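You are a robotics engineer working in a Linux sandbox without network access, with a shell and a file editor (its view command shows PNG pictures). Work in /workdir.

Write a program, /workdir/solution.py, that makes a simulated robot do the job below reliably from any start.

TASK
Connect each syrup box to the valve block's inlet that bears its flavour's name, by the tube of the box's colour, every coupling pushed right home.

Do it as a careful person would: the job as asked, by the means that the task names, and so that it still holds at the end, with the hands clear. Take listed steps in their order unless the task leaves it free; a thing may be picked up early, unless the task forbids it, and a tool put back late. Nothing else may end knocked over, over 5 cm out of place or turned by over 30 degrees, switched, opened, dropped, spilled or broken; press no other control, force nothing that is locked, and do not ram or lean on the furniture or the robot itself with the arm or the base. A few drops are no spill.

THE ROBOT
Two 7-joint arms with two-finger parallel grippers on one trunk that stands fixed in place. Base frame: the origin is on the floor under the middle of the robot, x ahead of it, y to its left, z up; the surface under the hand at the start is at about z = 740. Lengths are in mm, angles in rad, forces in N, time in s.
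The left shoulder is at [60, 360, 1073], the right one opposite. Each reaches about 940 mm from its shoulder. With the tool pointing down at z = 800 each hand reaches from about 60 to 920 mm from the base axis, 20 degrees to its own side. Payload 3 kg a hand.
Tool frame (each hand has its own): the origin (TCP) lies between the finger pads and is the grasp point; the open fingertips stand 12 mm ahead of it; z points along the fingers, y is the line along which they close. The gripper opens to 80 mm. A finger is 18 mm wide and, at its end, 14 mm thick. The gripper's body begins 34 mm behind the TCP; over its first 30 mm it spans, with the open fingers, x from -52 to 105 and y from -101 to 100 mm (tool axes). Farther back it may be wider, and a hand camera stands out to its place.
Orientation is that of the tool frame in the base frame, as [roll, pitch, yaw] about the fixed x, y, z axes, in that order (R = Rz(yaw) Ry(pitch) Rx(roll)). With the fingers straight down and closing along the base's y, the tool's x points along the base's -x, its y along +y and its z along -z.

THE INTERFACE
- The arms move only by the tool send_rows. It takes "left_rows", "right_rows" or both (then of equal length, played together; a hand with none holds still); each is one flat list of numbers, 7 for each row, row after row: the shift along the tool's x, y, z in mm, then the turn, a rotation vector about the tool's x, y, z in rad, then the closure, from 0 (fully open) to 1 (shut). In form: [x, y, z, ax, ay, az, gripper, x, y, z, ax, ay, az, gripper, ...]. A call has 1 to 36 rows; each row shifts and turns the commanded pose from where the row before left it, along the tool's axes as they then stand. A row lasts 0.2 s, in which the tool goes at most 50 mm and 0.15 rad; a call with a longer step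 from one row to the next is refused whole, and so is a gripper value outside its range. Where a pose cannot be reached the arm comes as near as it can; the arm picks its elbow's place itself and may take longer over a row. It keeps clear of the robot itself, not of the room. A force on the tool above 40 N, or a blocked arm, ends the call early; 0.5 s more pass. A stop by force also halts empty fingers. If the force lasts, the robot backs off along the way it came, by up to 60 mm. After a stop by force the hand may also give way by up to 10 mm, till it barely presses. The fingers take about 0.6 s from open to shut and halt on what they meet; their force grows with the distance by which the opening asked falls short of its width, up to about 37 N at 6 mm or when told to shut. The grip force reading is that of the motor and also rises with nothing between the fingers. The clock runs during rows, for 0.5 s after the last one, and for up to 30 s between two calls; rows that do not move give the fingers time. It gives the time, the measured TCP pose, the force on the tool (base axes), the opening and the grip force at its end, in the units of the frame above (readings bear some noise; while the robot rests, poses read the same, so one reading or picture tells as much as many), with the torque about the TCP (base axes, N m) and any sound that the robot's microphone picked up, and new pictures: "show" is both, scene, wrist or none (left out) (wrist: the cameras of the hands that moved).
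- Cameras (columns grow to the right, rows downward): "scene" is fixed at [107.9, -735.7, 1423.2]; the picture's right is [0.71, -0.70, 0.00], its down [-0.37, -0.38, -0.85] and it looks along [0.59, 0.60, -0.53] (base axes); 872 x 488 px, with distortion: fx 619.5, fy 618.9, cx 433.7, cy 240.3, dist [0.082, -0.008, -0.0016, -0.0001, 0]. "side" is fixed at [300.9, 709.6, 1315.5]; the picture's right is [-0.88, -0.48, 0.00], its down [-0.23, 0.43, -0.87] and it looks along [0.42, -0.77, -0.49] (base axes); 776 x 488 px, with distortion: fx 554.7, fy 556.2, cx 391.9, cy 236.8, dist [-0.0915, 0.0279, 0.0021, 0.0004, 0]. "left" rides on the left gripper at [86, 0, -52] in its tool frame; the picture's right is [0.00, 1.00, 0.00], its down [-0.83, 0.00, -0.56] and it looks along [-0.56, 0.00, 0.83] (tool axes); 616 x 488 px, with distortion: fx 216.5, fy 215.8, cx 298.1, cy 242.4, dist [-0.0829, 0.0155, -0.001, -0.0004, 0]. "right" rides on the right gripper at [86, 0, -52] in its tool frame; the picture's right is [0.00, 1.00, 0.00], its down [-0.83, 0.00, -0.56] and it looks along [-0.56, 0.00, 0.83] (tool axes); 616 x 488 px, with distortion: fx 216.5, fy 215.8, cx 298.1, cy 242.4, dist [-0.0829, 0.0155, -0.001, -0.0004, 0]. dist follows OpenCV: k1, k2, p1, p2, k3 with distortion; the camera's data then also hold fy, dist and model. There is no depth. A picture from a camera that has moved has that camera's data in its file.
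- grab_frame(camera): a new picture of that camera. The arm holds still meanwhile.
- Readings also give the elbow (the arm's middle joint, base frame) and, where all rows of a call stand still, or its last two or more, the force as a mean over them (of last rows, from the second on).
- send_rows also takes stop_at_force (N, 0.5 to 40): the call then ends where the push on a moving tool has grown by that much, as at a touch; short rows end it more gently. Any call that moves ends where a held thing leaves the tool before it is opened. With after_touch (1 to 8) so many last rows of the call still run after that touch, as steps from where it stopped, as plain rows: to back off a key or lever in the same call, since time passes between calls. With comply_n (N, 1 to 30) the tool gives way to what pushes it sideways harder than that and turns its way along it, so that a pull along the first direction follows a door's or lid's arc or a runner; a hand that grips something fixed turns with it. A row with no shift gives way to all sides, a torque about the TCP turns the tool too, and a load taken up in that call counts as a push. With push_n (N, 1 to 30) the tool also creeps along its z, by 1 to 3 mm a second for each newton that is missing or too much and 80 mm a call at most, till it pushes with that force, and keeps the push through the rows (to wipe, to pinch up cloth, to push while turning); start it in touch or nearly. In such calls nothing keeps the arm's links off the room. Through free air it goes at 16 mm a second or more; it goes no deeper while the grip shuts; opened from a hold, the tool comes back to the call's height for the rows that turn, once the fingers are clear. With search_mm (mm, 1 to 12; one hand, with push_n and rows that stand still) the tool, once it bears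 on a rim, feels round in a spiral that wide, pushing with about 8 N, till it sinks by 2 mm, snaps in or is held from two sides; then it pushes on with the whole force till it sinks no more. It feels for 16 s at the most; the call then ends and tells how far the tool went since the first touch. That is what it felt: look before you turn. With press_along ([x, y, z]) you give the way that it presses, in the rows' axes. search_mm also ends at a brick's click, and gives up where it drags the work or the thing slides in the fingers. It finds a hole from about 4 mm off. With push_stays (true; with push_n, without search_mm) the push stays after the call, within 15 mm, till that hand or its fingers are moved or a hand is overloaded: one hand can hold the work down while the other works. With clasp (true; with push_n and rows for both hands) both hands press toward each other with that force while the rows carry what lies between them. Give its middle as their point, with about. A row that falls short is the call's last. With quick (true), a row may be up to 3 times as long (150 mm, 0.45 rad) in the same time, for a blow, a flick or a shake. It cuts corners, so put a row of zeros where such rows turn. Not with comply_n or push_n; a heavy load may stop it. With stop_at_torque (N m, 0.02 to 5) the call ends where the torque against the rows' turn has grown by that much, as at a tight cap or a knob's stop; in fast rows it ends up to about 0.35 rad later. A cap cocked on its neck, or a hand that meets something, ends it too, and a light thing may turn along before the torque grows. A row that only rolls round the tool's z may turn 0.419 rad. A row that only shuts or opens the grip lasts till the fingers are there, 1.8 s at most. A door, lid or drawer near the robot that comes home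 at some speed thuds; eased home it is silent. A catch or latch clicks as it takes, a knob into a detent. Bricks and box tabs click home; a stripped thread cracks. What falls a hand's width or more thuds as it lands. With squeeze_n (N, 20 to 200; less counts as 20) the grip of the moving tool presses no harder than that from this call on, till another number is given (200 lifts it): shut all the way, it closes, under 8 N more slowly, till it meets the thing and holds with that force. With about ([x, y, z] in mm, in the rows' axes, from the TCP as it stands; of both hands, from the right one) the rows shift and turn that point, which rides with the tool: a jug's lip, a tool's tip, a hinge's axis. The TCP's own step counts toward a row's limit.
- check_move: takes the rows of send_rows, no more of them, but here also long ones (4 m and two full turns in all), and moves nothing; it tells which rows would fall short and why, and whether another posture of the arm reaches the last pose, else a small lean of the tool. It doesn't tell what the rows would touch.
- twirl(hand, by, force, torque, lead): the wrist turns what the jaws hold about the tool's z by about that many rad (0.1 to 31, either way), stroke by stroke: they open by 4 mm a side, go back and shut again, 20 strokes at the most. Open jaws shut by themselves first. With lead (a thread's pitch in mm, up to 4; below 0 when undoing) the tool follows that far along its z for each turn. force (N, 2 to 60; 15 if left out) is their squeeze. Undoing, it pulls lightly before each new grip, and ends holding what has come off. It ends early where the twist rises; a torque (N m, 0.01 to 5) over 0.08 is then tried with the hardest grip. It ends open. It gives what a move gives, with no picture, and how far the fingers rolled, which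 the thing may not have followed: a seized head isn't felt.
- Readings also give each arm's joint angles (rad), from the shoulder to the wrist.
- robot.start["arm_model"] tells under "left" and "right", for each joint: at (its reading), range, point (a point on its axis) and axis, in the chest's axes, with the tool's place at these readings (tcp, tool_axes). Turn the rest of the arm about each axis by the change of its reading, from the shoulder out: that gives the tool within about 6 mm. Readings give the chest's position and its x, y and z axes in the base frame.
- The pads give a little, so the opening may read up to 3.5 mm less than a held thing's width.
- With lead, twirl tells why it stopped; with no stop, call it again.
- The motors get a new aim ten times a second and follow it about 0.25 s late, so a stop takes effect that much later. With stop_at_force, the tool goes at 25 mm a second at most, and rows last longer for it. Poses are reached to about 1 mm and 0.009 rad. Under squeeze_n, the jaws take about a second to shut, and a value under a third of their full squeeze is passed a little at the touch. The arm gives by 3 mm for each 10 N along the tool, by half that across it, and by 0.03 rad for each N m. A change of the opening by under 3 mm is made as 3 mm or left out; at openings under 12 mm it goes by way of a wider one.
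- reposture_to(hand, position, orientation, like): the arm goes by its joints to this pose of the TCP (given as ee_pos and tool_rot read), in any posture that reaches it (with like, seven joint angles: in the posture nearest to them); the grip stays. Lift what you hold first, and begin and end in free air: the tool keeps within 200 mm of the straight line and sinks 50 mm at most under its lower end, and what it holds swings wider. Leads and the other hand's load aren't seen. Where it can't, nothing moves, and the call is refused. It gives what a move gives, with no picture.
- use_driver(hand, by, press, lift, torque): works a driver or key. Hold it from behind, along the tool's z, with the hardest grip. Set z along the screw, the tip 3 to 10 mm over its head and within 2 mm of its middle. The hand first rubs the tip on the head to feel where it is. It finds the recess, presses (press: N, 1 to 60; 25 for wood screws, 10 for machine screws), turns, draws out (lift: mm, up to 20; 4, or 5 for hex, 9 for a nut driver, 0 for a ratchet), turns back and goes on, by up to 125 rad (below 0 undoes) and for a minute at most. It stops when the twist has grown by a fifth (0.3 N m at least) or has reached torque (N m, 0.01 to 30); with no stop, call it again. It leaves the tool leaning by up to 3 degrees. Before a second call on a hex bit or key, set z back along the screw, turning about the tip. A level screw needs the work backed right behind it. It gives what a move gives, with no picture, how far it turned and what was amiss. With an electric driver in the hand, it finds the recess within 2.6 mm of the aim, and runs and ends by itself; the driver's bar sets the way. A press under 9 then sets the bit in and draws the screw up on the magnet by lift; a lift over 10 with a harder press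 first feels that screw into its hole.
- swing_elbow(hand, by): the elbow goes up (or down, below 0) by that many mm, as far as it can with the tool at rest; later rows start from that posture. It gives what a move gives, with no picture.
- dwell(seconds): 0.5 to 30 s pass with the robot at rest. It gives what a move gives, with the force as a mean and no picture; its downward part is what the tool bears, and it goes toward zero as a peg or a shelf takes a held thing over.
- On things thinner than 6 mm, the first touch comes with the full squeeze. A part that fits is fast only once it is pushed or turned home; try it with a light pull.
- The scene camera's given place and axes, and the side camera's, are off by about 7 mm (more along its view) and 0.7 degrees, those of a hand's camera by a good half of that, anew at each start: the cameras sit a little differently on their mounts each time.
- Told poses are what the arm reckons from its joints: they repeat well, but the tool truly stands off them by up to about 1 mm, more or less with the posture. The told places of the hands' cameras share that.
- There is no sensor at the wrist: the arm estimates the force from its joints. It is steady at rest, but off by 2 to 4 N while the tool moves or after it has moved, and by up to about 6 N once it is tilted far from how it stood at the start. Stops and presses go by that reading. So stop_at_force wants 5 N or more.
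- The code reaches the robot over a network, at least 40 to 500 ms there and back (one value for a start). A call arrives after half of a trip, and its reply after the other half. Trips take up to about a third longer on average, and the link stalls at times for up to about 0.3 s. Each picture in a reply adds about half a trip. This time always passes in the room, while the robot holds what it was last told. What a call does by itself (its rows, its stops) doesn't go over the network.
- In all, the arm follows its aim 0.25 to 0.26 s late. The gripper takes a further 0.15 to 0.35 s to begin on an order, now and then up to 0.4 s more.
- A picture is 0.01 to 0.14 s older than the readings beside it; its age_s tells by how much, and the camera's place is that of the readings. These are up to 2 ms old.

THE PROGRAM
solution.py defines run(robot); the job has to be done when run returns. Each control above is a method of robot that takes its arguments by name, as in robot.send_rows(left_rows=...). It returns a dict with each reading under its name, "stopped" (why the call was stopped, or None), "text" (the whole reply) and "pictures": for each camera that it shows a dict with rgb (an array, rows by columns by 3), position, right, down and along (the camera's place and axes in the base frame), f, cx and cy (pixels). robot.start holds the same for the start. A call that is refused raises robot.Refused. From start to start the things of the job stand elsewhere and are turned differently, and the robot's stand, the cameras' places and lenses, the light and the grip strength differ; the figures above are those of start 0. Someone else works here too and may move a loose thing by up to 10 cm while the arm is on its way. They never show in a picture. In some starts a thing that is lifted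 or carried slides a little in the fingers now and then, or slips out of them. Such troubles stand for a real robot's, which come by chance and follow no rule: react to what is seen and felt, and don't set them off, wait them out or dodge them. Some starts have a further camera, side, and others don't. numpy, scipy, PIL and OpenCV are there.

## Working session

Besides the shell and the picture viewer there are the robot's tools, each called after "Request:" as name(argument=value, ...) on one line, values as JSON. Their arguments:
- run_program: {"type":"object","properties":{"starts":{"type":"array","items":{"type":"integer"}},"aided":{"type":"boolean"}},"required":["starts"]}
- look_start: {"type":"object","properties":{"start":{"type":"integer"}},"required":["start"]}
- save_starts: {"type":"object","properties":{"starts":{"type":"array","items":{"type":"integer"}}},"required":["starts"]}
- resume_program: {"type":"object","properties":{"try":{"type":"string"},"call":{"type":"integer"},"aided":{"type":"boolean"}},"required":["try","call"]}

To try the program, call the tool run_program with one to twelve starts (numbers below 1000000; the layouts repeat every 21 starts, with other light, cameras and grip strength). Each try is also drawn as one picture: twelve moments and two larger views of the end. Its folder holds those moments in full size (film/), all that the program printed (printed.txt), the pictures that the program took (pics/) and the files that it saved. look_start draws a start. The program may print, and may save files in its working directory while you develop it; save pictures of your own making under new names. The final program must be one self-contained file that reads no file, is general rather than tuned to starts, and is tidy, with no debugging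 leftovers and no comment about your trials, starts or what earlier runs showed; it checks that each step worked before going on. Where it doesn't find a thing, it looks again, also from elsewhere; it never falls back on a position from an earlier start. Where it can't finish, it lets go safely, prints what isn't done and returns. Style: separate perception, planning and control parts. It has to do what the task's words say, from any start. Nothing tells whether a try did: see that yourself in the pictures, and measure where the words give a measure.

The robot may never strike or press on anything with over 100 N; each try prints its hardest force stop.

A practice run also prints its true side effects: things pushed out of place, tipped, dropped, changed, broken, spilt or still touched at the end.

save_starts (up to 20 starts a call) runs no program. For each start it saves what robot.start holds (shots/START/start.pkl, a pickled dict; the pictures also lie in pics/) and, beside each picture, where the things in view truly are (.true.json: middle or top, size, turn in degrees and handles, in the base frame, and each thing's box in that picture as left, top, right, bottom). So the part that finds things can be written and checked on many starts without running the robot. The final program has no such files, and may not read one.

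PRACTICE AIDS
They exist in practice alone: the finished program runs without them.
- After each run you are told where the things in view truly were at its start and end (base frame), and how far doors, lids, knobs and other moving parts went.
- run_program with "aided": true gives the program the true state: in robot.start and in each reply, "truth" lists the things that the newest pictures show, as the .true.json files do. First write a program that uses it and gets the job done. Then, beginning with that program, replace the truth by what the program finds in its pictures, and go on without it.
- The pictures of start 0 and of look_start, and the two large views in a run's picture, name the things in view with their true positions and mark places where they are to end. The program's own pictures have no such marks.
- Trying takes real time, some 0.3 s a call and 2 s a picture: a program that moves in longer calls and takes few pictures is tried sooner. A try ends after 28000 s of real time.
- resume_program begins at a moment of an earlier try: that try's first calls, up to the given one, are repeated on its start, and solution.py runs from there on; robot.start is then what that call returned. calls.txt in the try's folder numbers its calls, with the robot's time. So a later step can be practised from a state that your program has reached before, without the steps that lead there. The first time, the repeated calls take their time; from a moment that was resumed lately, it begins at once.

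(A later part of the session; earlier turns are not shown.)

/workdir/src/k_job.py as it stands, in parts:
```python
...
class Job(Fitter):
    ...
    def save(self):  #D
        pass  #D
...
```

Request:
run_program(starts=[105,106,107,109,112,113,116,118,121,122,124,125], aided=false)

```text
start 105: the program ran to its end; ended at 1615 s after 632 calls; force stops 1, the hardest at 40 N; side effects: none; picture: runs/036_start105/film.png
truly, at the start (base frame, mm): red tube middle [730.0, 8.0, 744.0]; red coupling middle [718.0, 281.0, 748.0], turned 100.0 degrees; red coupling middle [769.0, -263.0, 748.0], turned 71.0 degrees; yellow tube middle [654.0, -217.0, 744.0]; yellow coupling middle [610.0, 52.0, 748.0], turned 9.0 degrees; yellow coupling middle [711.0, -484.0, 748.0], turned 50.0 degrees; green tube middle [773.0, -106.0, 744.0]; green coupling middle [749.0, 167.0, 748.0], turned 91.0 degrees; green coupling middle [794.0, -379.0, 748.0], turned 15.0 degrees; blue tube middle [698.0, -114.0, 744.0]; blue coupling middle [702.0, 160.0, 748.0], turned 43.0 degrees; blue coupling middle [711.0, -387.0, 748.0], turned 48.0 degrees; purple tube middle [649.0, 3.0, 744.0]; purple coupling middle [635.0, 276.0, 748.0], turned 17.0 degrees; purple coupling middle [643.0, -271.0, 748.0], turned -95.0 degrees; tonic syrup box middle [880.0, 190.0, 840.0], turned -90.0 degrees
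truly, at the end (base frame, mm): red tube middle [682.0, 147.0, 772.0]; red coupling middle [784.0, -16.0, 792.0], turned -75.0 degrees; red coupling middle [824.0, 305.0, 791.0], turned 94.0 degrees; yellow tube middle [657.0, 44.0, 767.0]; yellow coupling middle [783.0, -100.0, 792.0], turned 32.0 degrees; yellow coupling middle [783.0, 190.0, 792.0], turned 102.0 degrees; green tube middle [654.0, -53.0, 766.0]; green coupling middle [784.0, 80.0, 792.0], turned -89.0 degrees; green coupling middle [784.0, -184.0, 792.0], turned -90.0 degrees; blue tube middle [649.0, -171.0, 769.0]; blue coupling middle [784.0, -280.0, 792.0], turned 88.0 degrees; blue coupling middle [784.0, -58.0, 792.0], turned 127.0 degrees; purple tube middle [667.0, -269.0, 767.0]; purple coupling middle [812.0, -392.0, 792.0], turned 86.0 degrees; purple coupling middle [784.0, -142.0, 792.0], turned 119.0 degrees

start 106: the program ran to its end; ended at 1639 s after 607 calls; force stops 0; side effects: none; picture: runs/036_start106/film.png
truly, at the start (base frame, mm): red tube middle [733.0, 67.0, 744.0]; red coupling middle [746.0, 340.0, 748.0], turned 90.0 degrees; red coupling middle [720.0, -207.0, 748.0], turned 6.0 degrees; yellow tube middle [618.0, -88.0, 744.0]; yellow coupling middle [573.0, 182.0, 748.0], turned 11.0 degrees; yellow coupling middle [661.0, -359.0, 748.0], turned -175.0 degrees; green tube middle [762.0, -54.0, 744.0]; green coupling middle [760.0, 220.0, 748.0], turned 87.0 degrees; green coupling middle [762.0, -328.0, 748.0], turned 9.0 degrees; blue tube middle [707.0, -56.0, 744.0]; blue coupling middle [705.0, 218.0, 748.0], turned 22.0 degrees; blue coupling middle [707.0, -331.0, 748.0], turned 13.0 degrees; purple tube middle [662.0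, 11.0, 744.0]; purple coupling middle [656.0, 285.0, 748.0], turned 4.0 degrees; purple coupling middle [670.0, -263.0, 748.0], turned 171.0 degrees; lagoon syrup box middle [880.0, -230.0, 840.0], turned -90.0 degrees
truly, at the end (base frame, mm): red tube middle [662.0, 192.0, 769.0]; red coupling middle [784.0, 34.0, 792.0], turned 20.0 degrees; red coupling middle [784.0, 350.0, 792.0], turned 111.0 degrees; yellow tube middle [658.0, 95.0, 768.0]; yellow coupling middle [784.0, -50.0, 792.0], turned 72.0 degrees; yellow coupling middle [784.0, 240.0, 792.0], turned 99.0 degrees; green tube middle [654.0, -3.0, 765.0]; green coupling middle [784.0, 130.0, 792.0], turned -88.0 degrees; green coupling middle [783.0, -134.0, 792.0], turned -91.0 degrees; blue tube middle [648.0, -121.0, 769.0]; blue coupling middle [784.0, -230.0, 792.0], turned 76.0 degrees; blue coupling middle [783.0, -8.0, 792.0], turned 93.0 degrees; purple tube middle [653.0, -213.0, 766.0]; purple coupling middle [784.0, -341.0, 792.0], turned 84.0 degrees; purple coupling middle [784.0, -92.0, 792.0], turned -106.0 degrees

start 107: the program ran to its end; ended at 1677 s after 637 calls; force stops 0; side effects: none; picture: runs/036_start107/film.png
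truly, at the start (base frame, mm): red tube middle [724.0, 10.0, 744.0]; red coupling middle [727.0, 284.0, 748.0], turned 92.0 degrees; red coupling middle [720.0, -264.0, 748.0], turned 8.0 degrees; yellow tube middle [625.0, -12.0, 744.0]; yellow coupling middle [636.0, 262.0, 748.0], turned -1.0 degrees; yellow coupling middle [612.0, -286.0, 748.0], turned 173.0 degrees; green tube middle [759.0, -105.0, 744.0]; green coupling middle [762.0, 169.0, 748.0], turned 86.0 degrees; green coupling middle [753.0, -379.0, 748.0], turned 8.0 degrees; blue tube middle [691.0, -121.0, 744.0]; blue coupling middle [704.0, 153.0, 748.0], turned 20.0 degrees; blue coupling middle [678.0, -394.0, 748.0], turned 11.0 degrees; purple tube middle [677.0, 23.0, 744.0]; purple coupling middle [686.0, 296.0, 748.0], turned 1.0 degrees; purple coupling middle [670.0, -251.0, 748.0], turned 168.0 degrees
truly, at the end (base frame, mm): red tube middle [661.0, 143.0, 770.0]; red coupling middle [784.0, -16.0, 792.0], turned 15.0 degrees; red coupling middle [784.0, 300.0, 792.0], turned 79.0 degrees; yellow tube middle [658.0, 47.0, 768.0]; yellow coupling middle [783.0, -100.0, 792.0], turned -8.0 degrees; yellow coupling middle [784.0, 190.0, 792.0], turned -89.0 degrees; green tube middle [654.0, -53.0, 765.0]; green coupling middle [783.0, 80.0, 792.0], turned -89.0 degrees; green coupling middle [784.0, -184.0, 792.0], turned -91.0 degrees; blue tube middle [649.0, -171.0, 769.0]; blue coupling middle [784.0, -280.0, 792.0], turned 101.0 degrees; blue coupling middle [784.0, -58.0, 792.0], turned -107.0 degrees; purple tube middle [654.0, -269.0, 766.0]; purple coupling middle [785.0, -394.0, 792.0], turned -37.0 degrees; purple coupling middle [784.0, -142.0, 792.0], turned -153.0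 degrees

start 109: the program ran to its end; ended at 1510 s after 579 calls; force stops 0; side effects: none; picture: runs/036_start109/film.png
truly, at the start (base frame, mm): red tube middle [732.0, 126.0, 744.0]; red coupling middle [734.0, 400.0, 748.0], turned 98.0 degrees; red coupling middle [751.0, -147.0, 748.0], turned 58.0 degrees; yellow tube middle [605.0, 45.0, 744.0]; yellow coupling middle [591.0, 316.0, 748.0], turned -1.0 degrees; yellow coupling middle [662.0, -222.0, 748.0], turned 155.0 degrees; green tube middle [767.0, -11.0, 744.0]; green coupling middle [771.0, 263.0, 748.0], turned 76.0 degrees; green coupling middle [762.0, -285.0, 748.0], turned 16.0 degrees; blue tube middle [706.0, -38.0, 744.0]; blue coupling middle [692.0, 236.0, 748.0], turned 58.0 degrees; blue coupling middle [723.0, -311.0, 748.0], turned 67.0 degrees; purple tube middle [626.0, 79.0, 746.0]; purple coupling middle [680.0, 348.0, 748.0], turned 18.0 degrees; purple coupling middle [575.0, -190.0, 748.0], turned -139.0 degrees; berry syrup box middle [873.0, -251.0, 840.0], turned -91.0 degrees
truly, at the end (base frame, mm): red tube middle [658.0, 267.0, 768.0]; red coupling middle [783.0, 134.0, 792.0], turned 81.0 degrees; red coupling middle [780.0, 443.0, 791.0], turned 123.0 degrees; yellow tube middle [657.0, 195.0, 769.0]; yellow coupling middle [784.0, 50.0, 792.0], turned 65.0 degrees; yellow coupling middle [784.0, 340.0, 792.0], turned 127.0 degrees; green tube middle [653.0, 98.0, 766.0]; green coupling middle [783.0, 230.0, 792.0], turned -90.0 degrees; green coupling middle [783.0, -34.0, 792.0], turned -90.0 degrees; blue tube middle [649.0, -21.0, 770.0]; blue coupling middle [784.0, -130.0, 792.0], turned 96.0 degrees; blue coupling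 middle [784.0, 92.0, 792.0], turned 153.0 degrees; purple tube middle [650.0, -119.0, 766.0]; purple coupling middle [776.0, -249.0, 792.0], turned -82.0 degrees; purple coupling middle [784.0, 8.0, 792.0], turned 136.0 degrees; cola syrup box middle [862.0, 493.0, 840.0], turned -59.0 degrees

start 112: the program ran to its end; ended at 1633 s after 587 calls; force stops 0; side effects: none; picture: runs/036_start112/film.png
truly, at the start (base frame, mm): red tube middle [732.0, 63.0, 744.0]; red coupling middle [739.0, 337.0, 748.0], turned 93.0 degrees; red coupling middle [724.0, -211.0, 748.0], turned 7.0 degrees; yellow tube middle [608.0, -111.0, 744.0]; yellow coupling middle [570.0, 160.0, 748.0], turned 26.0 degrees; yellow coupling middle [643.0, -383.0, 748.0], turned 164.0 degrees; green tube middle [757.0, -89.0, 744.0]; green coupling middle [765.0, 185.0, 748.0], turned 94.0 degrees; green coupling middle [747.0, -363.0, 748.0], turned 7.0 degrees; blue tube middle [699.0, -48.0, 744.0]; blue coupling middle [696.0, 226.0, 748.0], turned 25.0 degrees; blue coupling middle [701.0, -322.0, 748.0], turned 13.0 degrees; purple tube middle [630.0, 67.0, 745.0]; purple coupling middle [658.0, 339.0, 748.0], turned 1.0 degrees; purple coupling middle [564.0, -197.0, 748.0], turned -114.0 degrees; lagoon syrup box middle [880.0, -230.0, 840.0], turned -90.0 degrees
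truly, at the end (base frame, mm): red tube middle [679.0, 193.0, 769.0]; red coupling middle [783.0, 34.0, 792.0], turned -34.0 degrees; red coupling middle [818.0, 355.0, 792.0], turned 99.0 degrees; yellow tube middle [658.0, 95.0, 765.0]; yellow coupling middle [783.0, -50.0, 792.0], turned 5.0 degrees; yellow coupling middle [784.0, 240.0, 792.0], turned 167.0 degrees; green tube middle [655.0, -2.0, 765.0]; green coupling middle [784.0, 130.0, 792.0], turned 6.0 degrees; green coupling middle [784.0, -134.0, 792.0], turned -98.0 degrees; blue tube middle [648.0, -121.0, 768.0]; blue coupling middle [783.0, -230.0, 792.0], turned 96.0 degrees; blue coupling middle [784.0, -8.0, 792.0], turned -56.0 degrees; purple tube middle [653.0, -218.0, 766.0]; purple coupling middle [784.0, -340.0, 792.0], turned 81.0 degrees; purple coupling middle [784.0, -92.0, 792.0], turned -121.0 degrees

start 113: the program ran to its end; ended at 2139 s after 736 calls; force stops 0; side effects: none; picture: runs/036_start113/film.png
truly, at the start (base frame, mm): red tube middle [743.0, 35.0, 744.0]; red coupling middle [768.0, 308.0, 748.0], turned 85.0 degrees; red coupling middle [718.0, -238.0, 748.0], turned 3.0 degrees; yellow tube middle [622.0, -37.0, 744.0]; yellow coupling middle [622.0, 237.0, 748.0], turned 1.0 degrees; yellow coupling middle [620.0, -311.0, 748.0], turned 175.0 degrees; green tube middle [758.0, -59.0, 744.0]; green coupling middle [770.0, 214.0, 748.0], turned 125.0 degrees; green coupling middle [744.0, -333.0, 748.0], turned 15.0 degrees; blue tube middle [703.0, -68.0, 744.0]; blue coupling middle [694.0, 205.0, 748.0], turned 27.0 degrees; blue coupling middle [711.0, -342.0, 748.0], turned 35.0 degrees; purple tube middle [652.0, 83.0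, 744.0]; purple coupling middle [641.0, 357.0, 748.0], turned 5.0 degrees; purple coupling middle [666.0, -191.0, 748.0], turned 172.0 degrees; tonic syrup box middle [880.0, 240.0, 840.0], turned -90.0 degrees
truly, at the end (base frame, mm): red tube middle [662.0, 193.0, 769.0]; red coupling middle [784.0, 34.0, 792.0], turned 80.0 degrees; red coupling middle [783.0, 353.0, 792.0], turned 91.0 degrees; yellow tube middle [658.0, 97.0, 767.0]; yellow coupling middle [783.0, -50.0, 792.0], turned 35.0 degrees; yellow coupling middle [784.0, 240.0, 792.0], turned 98.0 degrees; green tube middle [656.0, -8.0, 766.0]; green coupling middle [784.0, 130.0, 792.0], turned -89.0 degrees; green coupling middle [784.0, -134.0, 792.0], turned -91.0 degrees; blue tube middle [648.0, -122.0, 771.0]; blue coupling middle [784.0, -230.0, 792.0], turned -119.0 degrees; blue coupling middle [783.0, -8.0, 792.0], turned -152.0 degrees; purple tube middle [657.0, -219.0, 768.0]; purple coupling middle [784.0, -92.0, 792.0], turned -91.0 degrees; purple coupling middle [791.0, -346.0, 792.0], turned -95.0 degrees
Looking again, since the tube slipped out of the fingers.
Looking again, since the coupling did not snap into the port.

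start 116: the program ran to its end; ended at 1776 s after 614 calls; force stops 1, the hardest at 40 N; side effects: none; picture: runs/036_start116/film.png
truly, at the start (base frame, mm): red tube middle [725.0, 77.0, 744.0]; red coupling middle [730.0, 351.0, 748.0], turned 94.0 degrees; red coupling middle [721.0, -197.0, 748.0], turned 7.0 degrees; yellow tube middle [605.0, -71.0, 744.0]; yellow coupling middle [627.0, 202.0, 748.0], turned -3.0 degrees; yellow coupling middle [580.0, -344.0, 748.0], turned 170.0 degrees; green tube middle [748.0, -44.0, 744.0]; green coupling middle [743.0, 230.0, 748.0], turned 97.0 degrees; green coupling middle [750.0, -318.0, 748.0], turned 10.0 degrees; blue tube middle [693.0, -61.0, 744.0]; blue coupling middle [693.0, 213.0, 748.0], turned 24.0 degrees; blue coupling middle [693.0, -336.0, 748.0], turned 13.0 degrees; purple tube middle [631.0, 45.0, 744.0]; purple coupling middle [644.0, 319.0, 748.0], turned 0.0 degrees; purple coupling middle [620.0, -229.0, 748.0], turned 167.0 degrees; berry syrup box middle [871.0, -346.0, 840.0], turned -89.0 degrees
truly, at the end (base frame, mm): red tube middle [658.0, 180.0, 769.0]; red coupling middle [784.0, 34.0, 792.0], turned 86.0 degrees; red coupling middle [781.0, 348.0, 791.0], turned 117.0 degrees; yellow tube middle [657.0, 94.0, 768.0]; yellow coupling middle [784.0, -50.0, 792.0], turned 71.0 degrees; yellow coupling middle [784.0, 240.0, 792.0], turned 119.0 degrees; green tube middle [653.0, -2.0, 766.0]; green coupling middle [783.0, 130.0, 792.0], turned -89.0 degrees; green coupling middle [783.0, -134.0, 792.0], turned -90.0 degrees; blue tube middle [648.0, -122.0, 769.0]; blue coupling middle [784.0, -230.0, 792.0], turned 75.0 degrees; blue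 coupling middle [783.0, -8.0, 792.0], turned 172.0 degrees; purple tube middle [650.0, -220.0, 766.0]; purple coupling middle [775.0, -348.0, 792.0], turned 91.0 degrees; purple coupling middle [784.0, -92.0, 792.0], turned -158.0 degrees
Looking again, since the coupling was not seen where it was expected.

start 118: the program ran to its end; ended at 1947 s after 700 calls; force stops 0; side effects: w cola tube a on the floor; w cola tube b on the floor; picture: runs/036_start118/film.png
truly, at the start (base frame, mm): red tube middle [729.0, 27.0, 744.0]; red coupling middle [735.0, 301.0, 748.0], turned 93.0 degrees; red coupling middle [722.0, -247.0, 748.0], turned 7.0 degrees; yellow tube middle [654.0, -111.0, 744.0]; yellow coupling middle [640.0, 162.0, 748.0], turned 4.0 degrees; yellow coupling middle [666.0, -385.0, 748.0], turned 178.0 degrees; green tube middle [753.0, -76.0, 744.0]; green coupling middle [768.0, 197.0, 748.0], turned 93.0 degrees; green coupling middle [736.0, -350.0, 748.0], turned 6.0 degrees; blue tube middle [705.0, -89.0, 744.0]; blue coupling middle [706.0, 185.0, 748.0], turned 24.0 degrees; blue coupling middle [704.0, -363.0, 748.0], turned 13.0 degrees; purple tube middle [611.0, -34.0, 744.0]; purple coupling middle [608.0, 240.0, 748.0], turned 4.0 degrees; purple coupling middle [617.0, -308.0, 748.0], turned 170.0 degrees; tonic syrup box middle [880.0, 190.0, 840.0], turned -90.0 degrees
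truly, at the end (base frame, mm): red tube middle [650.0, 700.0, 27.0]; red coupling middle [808.0, 487.0, 12.0], turned -147.0 degrees; red coupling middle [538.0, 944.0, 9.0], turned 19.0 degrees; yellow tube middle [657.0, 45.0, 767.0]; yellow coupling middle [784.0, -100.0, 792.0], turned -26.0 degrees; yellow coupling middle [783.0, 190.0, 791.0], turned 176.0 degrees; green tube middle [657.0, -44.0, 766.0]; green coupling middle [784.0, 80.0, 792.0], turned 90.0 degrees; green coupling middle [784.0, -184.0, 792.0], turned 159.0 degrees; blue tube middle [649.0, -171.0, 767.0]; blue coupling middle [783.0, -280.0, 792.0], turned 91.0 degrees; blue coupling middle [783.0, -58.0, 792.0], turned -60.0 degrees; purple tube middle [668.0, -265.0, 767.0]; purple coupling middle [815.0, -394.0, 792.0], turned 78.0 degrees; purple coupling middle [784.0, -142.0, 792.0], turned -179.0 degrees
Looking again, since the coupling was not seen where it was expected.
Looking again, since the coupling was not seen where it was expected.
Looking again, since no loose end of the tube is in sight.
Looking again, since no loose end of the tube is in sight.
Looking again, since no loose end of the tube is in sight.
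Looking again, since no loose end of the tube is in sight.
Looking again, since no loose end of the tube is in sight.
Not done: the tube of box 1 from the left is not in its box.
Not done: the tube of box 1 from the left is not in its inlet.

start 121: the program ran to its end; ended at 1631 s after 637 calls; force stops 1, the hardest at 40 N; side effects: none; picture: runs/036_start121/film.png
truly, at the start (base frame, mm): red tube middle [736.0, 98.0, 744.0]; red coupling middle [753.0, 371.0, 748.0], turned 91.0 degrees; red coupling middle [718.0, -176.0, 748.0], turned 5.0 degrees; yellow tube middle [608.0, -101.0, 744.0]; yellow coupling middle [616.0, 173.0, 748.0], turned 7.0 degrees; yellow coupling middle [595.0, -374.0, 748.0], turned 56.0 degrees; green tube middle [760.0, -106.0, 744.0]; green coupling middle [755.0, 168.0, 748.0], turned 97.0 degrees; green coupling middle [764.0, -380.0, 748.0], turned 10.0 degrees; blue tube middle [696.0, -147.0, 744.0]; blue coupling middle [701.0, 127.0, 748.0], turned 23.0 degrees; blue coupling middle [690.0, -421.0, 748.0], turned 12.0 degrees; purple tube middle [631.0, 11.0, 746.0]; purple coupling middle [680.0, 280.0, 748.0], turned -2.0 degrees; purple coupling middle [537.0, -243.0, 748.0], turned -180.0 degrees; tonic syrup box middle [880.0, 240.0, 840.0], turned -90.0 degrees
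truly, at the end (base frame, mm): red tube middle [662.0, 192.0, 767.0]; red coupling middle [784.0, 34.0, 792.0], turned 60.0 degrees; red coupling middle [783.0, 350.0, 792.0], turned 103.0 degrees; yellow tube middle [658.0, 96.0, 765.0]; yellow coupling middle [783.0, -50.0, 792.0], turned 63.0 degrees; yellow coupling middle [783.0, 240.0, 792.0], turned 103.0 degrees; green tube middle [655.0, -3.0, 764.0]; green coupling middle [783.0, 130.0, 792.0], turned 22.0 degrees; green coupling middle [784.0, -134.0, 792.0], turned -93.0 degrees; blue tube middle [648.0, -121.0, 769.0]; blue coupling middle [783.0, -230.0, 792.0], turned 90.0 degrees; blue coupling middle [783.0, -8.0, 792.0], turned 94.0 degrees; purple tube middle [652.0, -215.0, 766.0]; purple coupling middle [782.0, -345.0, 792.0], turned 83.0 degrees; purple coupling middle [784.0, -92.0, 792.0], turned 104.0 degrees

start 122: the program ran to its end; ended at 1617 s after 615 calls; force stops 0; side effects: none; picture: runs/036_start122/film.png
truly, at the start (base frame, mm): red tube middle [736.0, 42.0, 744.0]; red coupling middle [741.0, 316.0, 748.0], turned 93.0 degrees; red coupling middle [731.0, -232.0, 748.0], turned 7.0 degrees; yellow tube middle [623.0, -167.0, 744.0]; yellow coupling middle [646.0, 107.0, 748.0], turned 3.0 degrees; yellow coupling middle [597.0, -439.0, 748.0], turned 152.0 degrees; green tube middle [756.0, -146.0, 744.0]; green coupling middle [765.0, 127.0, 748.0], turned 94.0 degrees; green coupling middle [744.0, -420.0, 748.0], turned 7.0 degrees; blue tube middle [678.0, -89.0, 744.0]; blue coupling middle [689.0, 185.0, 748.0], turned 33.0 degrees; blue coupling middle [664.0, -362.0, 748.0], turned 103.0 degrees; purple tube middle [665.0,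 5.0, 746.0]; purple coupling middle [659.0, 279.0, 748.0], turned 18.0 degrees; purple coupling middle [686.0, -268.0, 748.0], turned -85.0 degrees; lime syrup box middle [880.0, 80.0, 840.0], turned -90.0 degrees
truly, at the end (base frame, mm): red tube middle [660.0, 142.0, 770.0]; red coupling middle [783.0, -16.0, 792.0], turned 74.0 degrees; red coupling middle [781.0, 300.0, 792.0], turned 99.0 degrees; yellow tube middle [657.0, 45.0, 768.0]; yellow coupling middle [783.0, -100.0, 792.0], turned 46.0 degrees; yellow coupling middle [783.0, 190.0, 792.0], turned 93.0 degrees; green tube middle [654.0, -52.0, 765.0]; green coupling middle [784.0, 80.0, 792.0], turned -89.0 degrees; green coupling middle [783.0, -184.0, 792.0], turned -91.0 degrees; blue tube middle [649.0, -171.0, 769.0]; blue coupling middle [784.0, -280.0, 792.0], turned 87.0 degrees; blue coupling middle [784.0, -58.0, 792.0], turned 100.0 degrees; purple tube middle [653.0, -266.0, 766.0]; purple coupling middle [784.0, -390.0, 792.0], turned -112.0 degrees; purple coupling middle [784.0, -142.0, 792.0], turned 153.0 degrees

start 124: the program ran to its end; ended at 1604 s after 610 calls; force stops 1, the hardest at 40 N; side effects: none; picture: runs/036_start124/film.png
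truly, at the start (base frame, mm): red tube middle [720.0, -3.0, 744.0]; red coupling middle [716.0, 271.0, 748.0], turned 93.0 degrees; red coupling middle [723.0, -277.0, 748.0], turned 9.0 degrees; yellow tube middle [637.0, 9.0, 744.0]; yellow coupling middle [635.0, 283.0, 748.0], turned 2.0 degrees; yellow coupling middle [636.0, -265.0, 748.0], turned 176.0 degrees; green tube middle [752.0, -85.0, 744.0]; green coupling middle [752.0, 189.0, 748.0], turned 86.0 degrees; green coupling middle [749.0, -359.0, 748.0], turned 9.0 degrees; blue tube middle [689.0, -125.0, 744.0]; blue coupling middle [691.0, 149.0, 748.0], turned 38.0 degrees; blue coupling middle [684.0, -400.0, 748.0], turned 33.0 degrees; purple tube middle [673.0, 40.0, 744.0]; purple coupling middle [679.0, 314.0, 748.0], turned 15.0 degrees; purple coupling middle [654.0, -234.0, 748.0], turned 66.0 degrees; tonic syrup box middle [880.0, 190.0, 840.0], turned -90.0 degrees
truly, at the end (base frame, mm): red tube middle [644.0, 131.0, 768.0]; red coupling middle [784.0, -16.0, 792.0], turned 79.0 degrees; red coupling middle [750.0, 299.0, 791.0], turned 127.0 degrees; yellow tube middle [656.0, 45.0, 768.0]; yellow coupling middle [783.0, -100.0, 792.0], turned -7.0 degrees; yellow coupling middle [783.0, 190.0, 792.0], turned -97.0 degrees; green tube middle [654.0, -52.0, 766.0]; green coupling middle [784.0, 80.0, 792.0], turned -89.0 degrees; green coupling middle [784.0, -184.0, 792.0], turned -91.0 degrees; blue tube middle [649.0, -171.0, 768.0]; blue coupling middle [784.0, -280.0, 792.0], turned 72.0 degrees; blue coupling middle [783.0, -58.0, 792.0], turned -141.0 degrees; purple tube middle [653.0, -268.0, 766.0]; purple coupling middle [784.0, -390.0, 792.0], turned 70.0 degrees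; purple coupling middle [784.0, -142.0, 792.0], turned -116.0 degrees

start 125: the program ran to its end; ended at 1739 s after 649 calls; force stops 0; side effects: none; picture: runs/036_start125/film.png
truly, at the start (base frame, mm): red tube middle [696.0, -5.0, 744.0]; red coupling middle [744.0, 264.0, 748.0], turned 54.0 degrees; red coupling middle [686.0, -278.0, 748.0], turned 30.0 degrees; yellow tube middle [617.0, -110.0, 744.0]; yellow coupling middle [634.0, 164.0, 748.0], turned -2.0 degrees; yellow coupling middle [599.0, -383.0, 748.0], turned 172.0 degrees; green tube middle [756.0, -246.0, 744.0]; green coupling middle [770.0, 28.0, 748.0], turned 148.0 degrees; green coupling middle [739.0, -520.0, 748.0], turned 25.0 degrees; blue tube middle [748.0, -124.0, 744.0]; blue coupling middle [772.0, 149.0, 748.0], turned 37.0 degrees; blue coupling middle [730.0, -398.0, 748.0], turned 21.0 degrees; purple tube middle [635.0, -196.0, 744.0]; purple coupling middle [667.0, 77.0, 748.0], turned -4.0 degrees; purple coupling middle [606.0, -468.0, 748.0], turned 162.0 degrees; tonic syrup box middle [880.0, 140.0, 840.0], turned -90.0 degrees
truly, at the end (base frame, mm): red tube middle [665.0, 72.0, 767.0]; red coupling middle [784.0, -66.0, 792.0], turned 76.0 degrees; red coupling middle [789.0, 249.0, 792.0], turned 119.0 degrees; yellow tube middle [658.0, -5.0, 766.0]; yellow coupling middle [784.0, -150.0, 792.0], turned -83.0 degrees; yellow coupling middle [784.0, 140.0, 792.0], turned -115.0 degrees; green tube middle [655.0, -102.0, 764.0]; green coupling middle [784.0, 30.0, 792.0], turned 36.0 degrees; green coupling middle [783.0, -234.0, 792.0], turned -93.0 degrees; blue tube middle [649.0, -221.0, 768.0]; blue coupling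 middle [784.0, -330.0, 792.0], turned 80.0 degrees; blue coupling middle [784.0, -108.0, 792.0], turned 58.0 degrees; purple tube middle [653.0, -318.0, 766.0]; purple coupling middle [784.0, -440.0, 792.0], turned 88.0 degrees; purple coupling middle [784.0, -192.0, 792.0], turned 113.0 degrees; berry syrup box middle [880.0, -440.0, 840.0], turned -90.0 degrees
```

View /workdir/runs/036_start118/film.png

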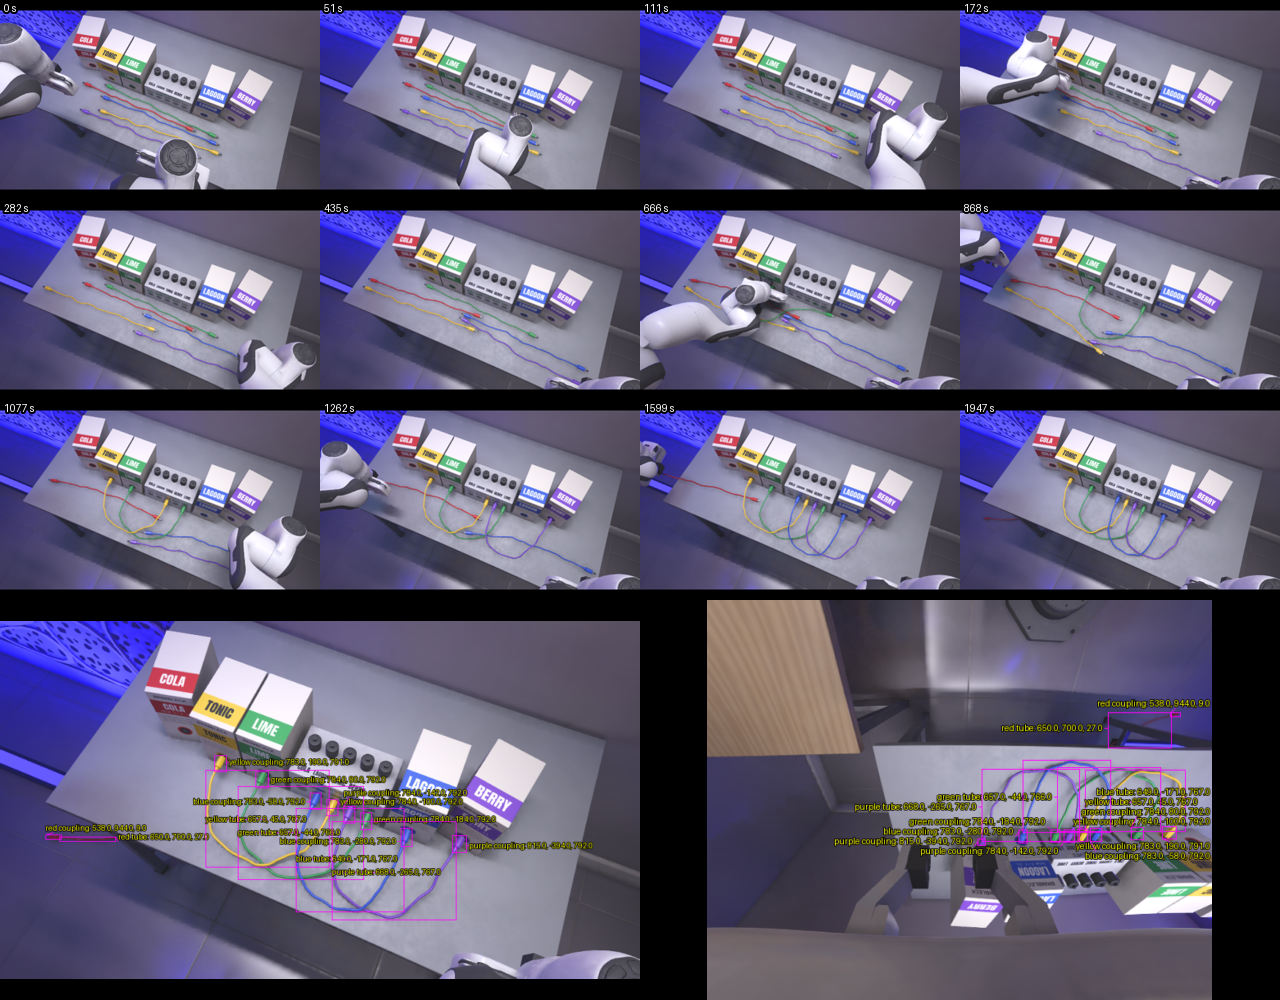

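```bash
cd /workdir; ls runs/036_start118; ls runs/036_start118/pics | wc -l; cat runs/036_start118/printed.txt; head -30 runs/036_start118/calls.txt | cut -c1-200; wc -l src/*.py
```

```text
calls.txt
film
film.png
pics
printed.txt
solution.py
594
Looking again, since the coupling was not seen where it was expected.
Looking again, since the coupling was not seen where it was expected.
Looking again, since no loose end of the tube is in sight.
Looking again, since no loose end of the tube is in sight.
Looking again, since no loose end of the tube is in sight.
Looking again, since no loose end of the tube is in sight.
Looking again, since no loose end of the tube is in sight.
Not done: the tube of box 1 from the left is not in its box.
Not done: the tube of box 1 from the left is not in its inlet.
1 2.0 s send_rows
2 4.1 s send_rows
3 6.3 s send_rows
4 10.2 s send_rows
5 12.3 s send_rows
6 14.4 s send_rows
7 17.0 s send_rows
8 19.1 s send_rows
9 21.2 s send_rows
10 23.2 s send_rows
11 26.1 s send_rows
12 29.1 s send_rows
13 31.4 s send_rows
14 33.1 s send_rows
15 35.8 s send_rows
16 37.4 s reposture_to
17 41.2 s send_rows
18 43.4 s send_rows
19 45.5 s send_rows
20 47.6 s send_rows
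21 50.5 s send_rows
22 53.5 s send_rows
23 55.8 s send_rows
24 57.5 s send_rows
25 69.7 s send_rows
26 71.5 s send_rows
27 73.5 s send_rows
28 75.3 s send_rows
29 77.3 s send_rows
30 80.9 s send_rows
   63 src/a_head.py
   75 src/b_view.py
  198 src/c_ports.py
   75 src/d_labels.py
  212 src/e_tubes.py
  309 src/f_scene.py
  272 src/g_grasps.py
  154 src/g_order.py
  131 src/h_arm.py
   89 src/i_eyes.py
  256 src/j_hands.py
  127 src/k_job.py
 1961 total
```

```bash
cd /workdir; ls runs/036_start118/film; python3 - <<'E'
from PIL import Image
import glob
fs=sorted(glob.glob('runs/036_start118/film/*'))
print(fs)
ims=[Image.open(f) for f in fs if 'scene' in f or True]
print([i.size for i in ims])
sel=ims[4:12]
W,H=sel[0].size
m=Image.new('RGB',(W*2,H*4))
for k,i in enumerate(sel): m.paste(i.resize((W,H)),((k%2)*W,(k//2)*H))
m.save('view/a.jpg',quality=88)
E
cat src/g_order.py src/k_job.py
```

```text
00_0s.png
01_51s.png
02_111s.png
03_172s.png
04_282s.png
05_435s.png
06_666s.png
07_868s.png
08_1077s.png
09_1262s.png
10_1599s.png
11_1947s.png
['runs/036_start118/film/00_0s.png', 'runs/036_start118/film/01_51s.png', 'runs/036_start118/film/02_111s.png', 'runs/036_start118/film/03_172s.png', 'runs/036_start118/film/04_282s.png', 'runs/036_start118/film/05_435s.png', 'runs/036_start118/film/06_666s.png', 'runs/036_start118/film/07_868s.png', 'runs/036_start118/film/08_1077s.png', 'runs/036_start118/film/09_1262s.png', 'runs/036_start118/film/10_1599s.png', 'runs/036_start118/film/11_1947s.png']
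[(640, 400), (640, 400), (640, 400), (640, 400), (640, 400), (640, 400), (640, 400), (640, 400), (640, 400), (640, 400), (640, 400), (640, 400)]

# ---------------------------------------------------------------------------------------------
# Planning: what to do next
#
# The loops of connected tubes fill the middle of the table. So the tubes that wait are first
# drawn apart, each with one end far out on its box's side, from where it can be pulled from
# under the loops. The tube whose inlet is farthest from its box's side goes first, as it lies.
# ---------------------------------------------------------------------------------------------

MOST_SHIFTS, MOST_TRIES = 7, 6   # for each tube
MOST_STEPS = 65
LIGHT_OVERLAP = 160.0            # tubes that share less of the row than this come apart by themselves


@dataclass
class Shift:
    tube: Tube
    stretch: Stretch        # where its end on that side is to go
    side: int               # the arm that takes it there
    held: Coupling = None   # the end of a tube that lies on it, which the other arm holds back meanwhile


def first_tube(scene):
    return min(scene.tubes, key=lambda tube: tube.side * (tube.inlet.centre - scene.middle)[1])


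def next_tube(scene):
    """The tube to connect now: one that is half done, else one that is on top and toward the front."""
    waiting = [tube for tube in scene.tubes if tube.open_ports and tube.tries < MOST_TRIES]

    def rank(tube):
        in_the_way = any(other.side == tube.side and tube.side * (tube.box.centre - other.inlet.centre)[1] > 365
                         for other in waiting)
        lane = tube.course[:, 0].mean() if tube.course is not None else np.inf
        return len(tube.open_ports), not tube.ends, tube is not first_tube(scene), in_the_way, bool(tube.covers), lane

    return min(waiting, key=rank, default=None)


def far_stretch(scene, side):
    return Stretch(side, *(scene.brink(side) - np.array([170, 95, 60])))


def middle_stretch(side):
    """Where an end comes within reach of the arm on a side, and the other arm can still lay it."""
    return Stretch(side, -30.0, 15.0, 60.0)


def stretch_beyond(scene, side, tubes, least, near):
    """The stretch that begins so far out from where the loops of some tubes hang."""
    loops = max((side * port.centre[1] for tube in tubes for port in (tube.box, tube.inlet)), default=-np.inf)
    far = scene.brink(side) - 50
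    return Stretch(side, min(loops + least, far - 70), min(loops + near, far - 40), far)


def taut_stretch(scene, side, port):
    """Where to lay the free end of a tube that is plugged into a port: any nearer, its bow would sweep the table."""
    far = min(side * port.centre[1] + 470, scene.brink(side) - 50)
    return Stretch(side, -np.inf, far - 70, far)


def wanted_stretch(scene, tube):
    """Where one end of a loose tube should lie."""
    if tube is not first_tube(scene):
        return far_stretch(scene, tube.side)
    if not middle_stretch(tube.side).holds(tube.end_toward(tube.side)):
        return middle_stretch(tube.side)
    tail = min(END_TO_END - 20 - tube.side * tube.box.centre[1], scene.brink(-tube.side) - 100)
    return Stretch(-tube.side, tail - 110, tail, tail + 40)


def overlap(tube, other):
    return min(tube.course[-1, 1], other.course[-1, 1]) - max(tube.course[0, 1], other.course[0, 1])


def burdens(tube):
    """The tubes that lie on a tube, the heaviest first, but for those that only overlap its end."""
    return sorted((other for other in tube.covers if overlap(tube, other) > LIGHT_OVERLAP),
                  key=lambda other: -overlap(tube, other))


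def pull(tube, stretch):
    """The shift of a tube's end to a stretch or, from too far for the arm on that side, to the middle first."""
    def can_be_held(end):
        """By the other arm, where neither the pulling hand nor the pulled tube comes near."""
        x, y, _ = end.centre
        return side * y < min(30, side * head.centre[1] - 330) and not abs(tube.lane(y + side * 20, np.nan) - x) < 45

    side, head = stretch.side, tube.end_toward(stretch.side)
    if not middle_stretch(side).holds(head):
        return Shift(tube, middle_stretch(side), -side)
    far_ends = [other.end_toward(-side) for other in burdens(tube)]
    return Shift(tube, stretch, side, next(filter(can_be_held, far_ends), None))


def lane_changes(scene, tube, side, front, back):
    """The shift of a tube's end across the table only, to between two x; none if there is no room."""
    y, lanes = tube.end_toward(side).centre[1], (max(front, scene.edges[0] + 55), min(back, scene.face_x - 60))
    if lanes[1] - lanes[0] > 7:
        yield Shift(tube, Stretch(side, -np.inf, side * y - 12, side * y + 18, lanes), 1 if y > 0 else -1)


def must_come_off(scene, top, low):
    """Whether a tube that lies on another would neither be gone before it nor be drawn away from it."""
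    if low is first_tube(scene):
        return top in low.covers
    return top in burdens(low) and (low in top.covers or (top.side == low.side and top is not first_tube(scene)))


def lifts_off(scene, top, low):
    """The shifts that undo a crossing by carrying an end of the upper tube over the lower one."""
    apart = top.course[:, 0] - low.lane(top.course[:, 1], np.nan)
    behind = apart[np.abs(apart) > 5] > 0
    if len(behind) and (behind[0] != behind[-1] or low in top.covers):
        for side in (-top.side, top.side):
            if all(max(side * ys) < max(side * low.covers[top]) for ys in top.covers.values()):
                lane = low.lane(top.end_toward(side).centre[1])
                beyond = (0.0, lane - 25) if behind[::side][-1] else (lane + 25, np.inf)
                yield from lane_changes(scene, top, side, *beyond)


def tucks(scene, tube):
    """The shift that takes a tube's inner end back from the front edge, where a loop could push it over."""
    x, y, _ = tube.end_toward(-tube.side).centre
    if x < scene.edges[0] + 100 and tube.shifts < 3 and not burdens(tube) and tube is not first_tube(scene):
        lanes = [other.lane(y) for other in scene.loose if other is not tube and overlap(tube, other) > LIGHT_OVERLAP]
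        back = min((lane for lane in lanes if lane > x), default=np.inf)
        yield from lane_changes(scene, tube, -tube.side, scene.edges[0] + 115, back - 22)


def shifts_wanted(scene):
    """The moves that would make order, the most pressing first.

    A tube that lies across a coupling which could not be got at goes first. Then those on top are pulled out,
    crossings undone, and the rest pulled out.
    """
    def rank(tube):
        return len(burdens(tube)), tube.shifts, min(scene.inside_edges(end.centre) for end in tube.ends)

    tubes = sorted((tube for tube in scene.loose if tube.shifts < MOST_SHIFTS and tube.tries < MOST_TRIES), key=rank)
    for tube, other in product(tubes, (other for other in scene.tubes if other.stuck is not None)):
        if other is not tube and np.linalg.norm(tube.course - other.stuck, axis=1).min() < 20:
            side = min((1, -1), key=lambda side: np.linalg.norm(tube.end_toward(side).centre - other.stuck))
            yield from lane_changes(scene, tube, side, 0.0, np.inf)
    stretches = [(tube, wanted_stretch(scene, tube)) for tube in tubes]
    pulls = [pull(tube, stretch) for tube, stretch in stretches if not stretch.holds(tube.end_toward(stretch.side))]
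    yield from (shift for shift in pulls if not burdens(shift.tube) and shift.tube is not first_tube(scene))
    for top, low in product(tubes, scene.loose):
        if not scene.looped and must_come_off(scene, top, low):
            yield from lifts_off(scene, top, low)
    yield from pulls
    for tube in tubes:
        if not scene.looped:
            yield from tucks(scene, tube)

# ---------------------------------------------------------------------------------------------
# The job
# ---------------------------------------------------------------------------------------------

class Job(Fitter):
    @property
    def setbacks(self):
        """What may go wrong in a step: a mishap, a refused call, or a fit to pictures that show too little."""
        return Mishap, self.robot.Refused, ValueError, IndexError

    def shift(self, plan):
        print("== shift", plan.tube.colour, plan.stretch.side, round(plan.stretch.near), plan.stretch.lanes and np.round(plan.stretch.lanes), plan.side)  #D
        plan.tube.shifts += 1
        if plan.held:
            self.hold(self.call_on(-plan.side), plan.held)
        if not self.arms[-plan.side].grip:
            self.call_on(plan.side)
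        self.fetch(self.arms[plan.side], plan.tube, plan.tube.end_toward(plan.stretch.side), plan.stretch, take=False)
        for tube in self.scene.tubes:
            tube.stuck = None

    def expect_tail(self, tube, port, side):
        centre = np.array([self.scene.face_x - 140, port.centre[1] + side * 430, self.scene.table_z + 8])
        tube.ends = [Coupling(tube.colour, centre, side * np.pi / 2)]

    def lead_to_inlet(self, arm, tube):
        self.lay_over(arm, tube.side, tube.inlet)
        self.plug(arm, tube.inlet)
        self.spy(arm)  #D
        self.expect_tail(tube, tube.inlet, tube.side)

    def plug_first(self, tube):
        """The first tube goes straight to its box, a later one to its inlet."""
        arm, side = self.call_on(tube.side), tube.side
        self.fetch(arm, tube, tube.end_toward(side), stretch_beyond(self.scene, side, self.scene.looped, 100, 160))
        out = max(side * arm.pose[0][1], side * tube.box.centre[1] + 40)
        arm.way_down = [resting_pose(self.scene, side * out, side)]
        arm.travel([shifted(arm.pose, 30 * UP)], 10.0)
        if tube is first_tube(self.scene):
            self.plug(arm, tube.box)
            self.expect_tail(tube, tube.box, -side)
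        else:
            self.lead_to_inlet(arm, tube)

    def plug_second(self, tube):
        port, anchor = (tube.box, tube.inlet) if tube.inlet.plugged else (tube.inlet, tube.box)
        side = tube.side if port.on_box else -tube.side
        arm, stretch = self.call_on(side), taut_stretch(self.scene, side, anchor)
        self.fetch(arm, tube, tube.ends[0], stretch)
        arm.way_down = [resting_pose(self.scene, side * (stretch.far - 20), side)]
        arm.travel([shifted(arm.pose, 30 * UP)], 10.0)
        self.plug(arm, port)
        tube.ends = []

    def connect(self, tube):
        """Takes a tube on from the state it is in. One whose loose end is off the table is laid out anew."""
        print("== tube", tube.colour)  #D
        tube.tries, tube.course = tube.tries + 1, None
        if len(tube.open_ports) == 2:
            if not tube.ends:
                raise Mishap("no loose end of the tube is in sight")
            self.plug_first(tube)
            self.save()  #D
        elif not tube.ends or self.scene.inside_edges(tube.ends[0].centre) < 0:
            arm = self.call_on(tube.side)
            self.unplug(arm, tube, tube.box if tube.box.plugged else tube.inlet)
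            self.lead_to_inlet(arm, tube)
        self.plug_second(tube)

    def save(self):  #D
        pass  #D
  #D
    def step(self):
        """Looks at how all things stand and does what comes next. Tells whether there was anything to do."""
        if self.scene is None:
            self.survey()
        for arm in self.arms.values():
            self.stand_down(arm)
        self.save()  #D
        self.scan()
        tube = next_tube(self.scene)
        shift = tube and len(tube.open_ports) == 2 and next(shifts_wanted(self.scene), None)
        if shift:
            self.shift(shift)
        elif tube:
            self.connect(tube)
        return tube is not None

    def work(self):
        in_a_row = 0
        for _ in range(MOST_STEPS):
            try:
                if not self.step():
                    return
                in_a_row = 0
            except self.setbacks as mishap:
                in_a_row += 1
                if in_a_row > (2 * MOST_TRIES if self.scene else 2):
                    raise
                print(f"Looking again, since {mishap}.")

    def finish(self):
        """Takes the hands away, and tells what is not done."""
        for arm in self.arms.values():
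            try:
                if self.scene:
                    self.stand_down(arm)
                self.park(arm)
            except self.setbacks as mishap:
                print(f"The {arm.hand} arm is not parked: {mishap}.")
        if self.scene is None:
            print("Not done: no tube is connected.")
        for tube in self.scene.tubes if self.scene else []:
            for port in tube.open_ports:
                name = "box" if port.on_box else "inlet"
                print(f"Not done: the tube of box {tube.colour + 1} from the left is not in its {name}.")


def run(robot):
    job = Job(robot)
    try:
        job.work()
    except job.setbacks as mishap:
        print(f"Giving up: {mishap}.")
    finally:
        job.finish()
```

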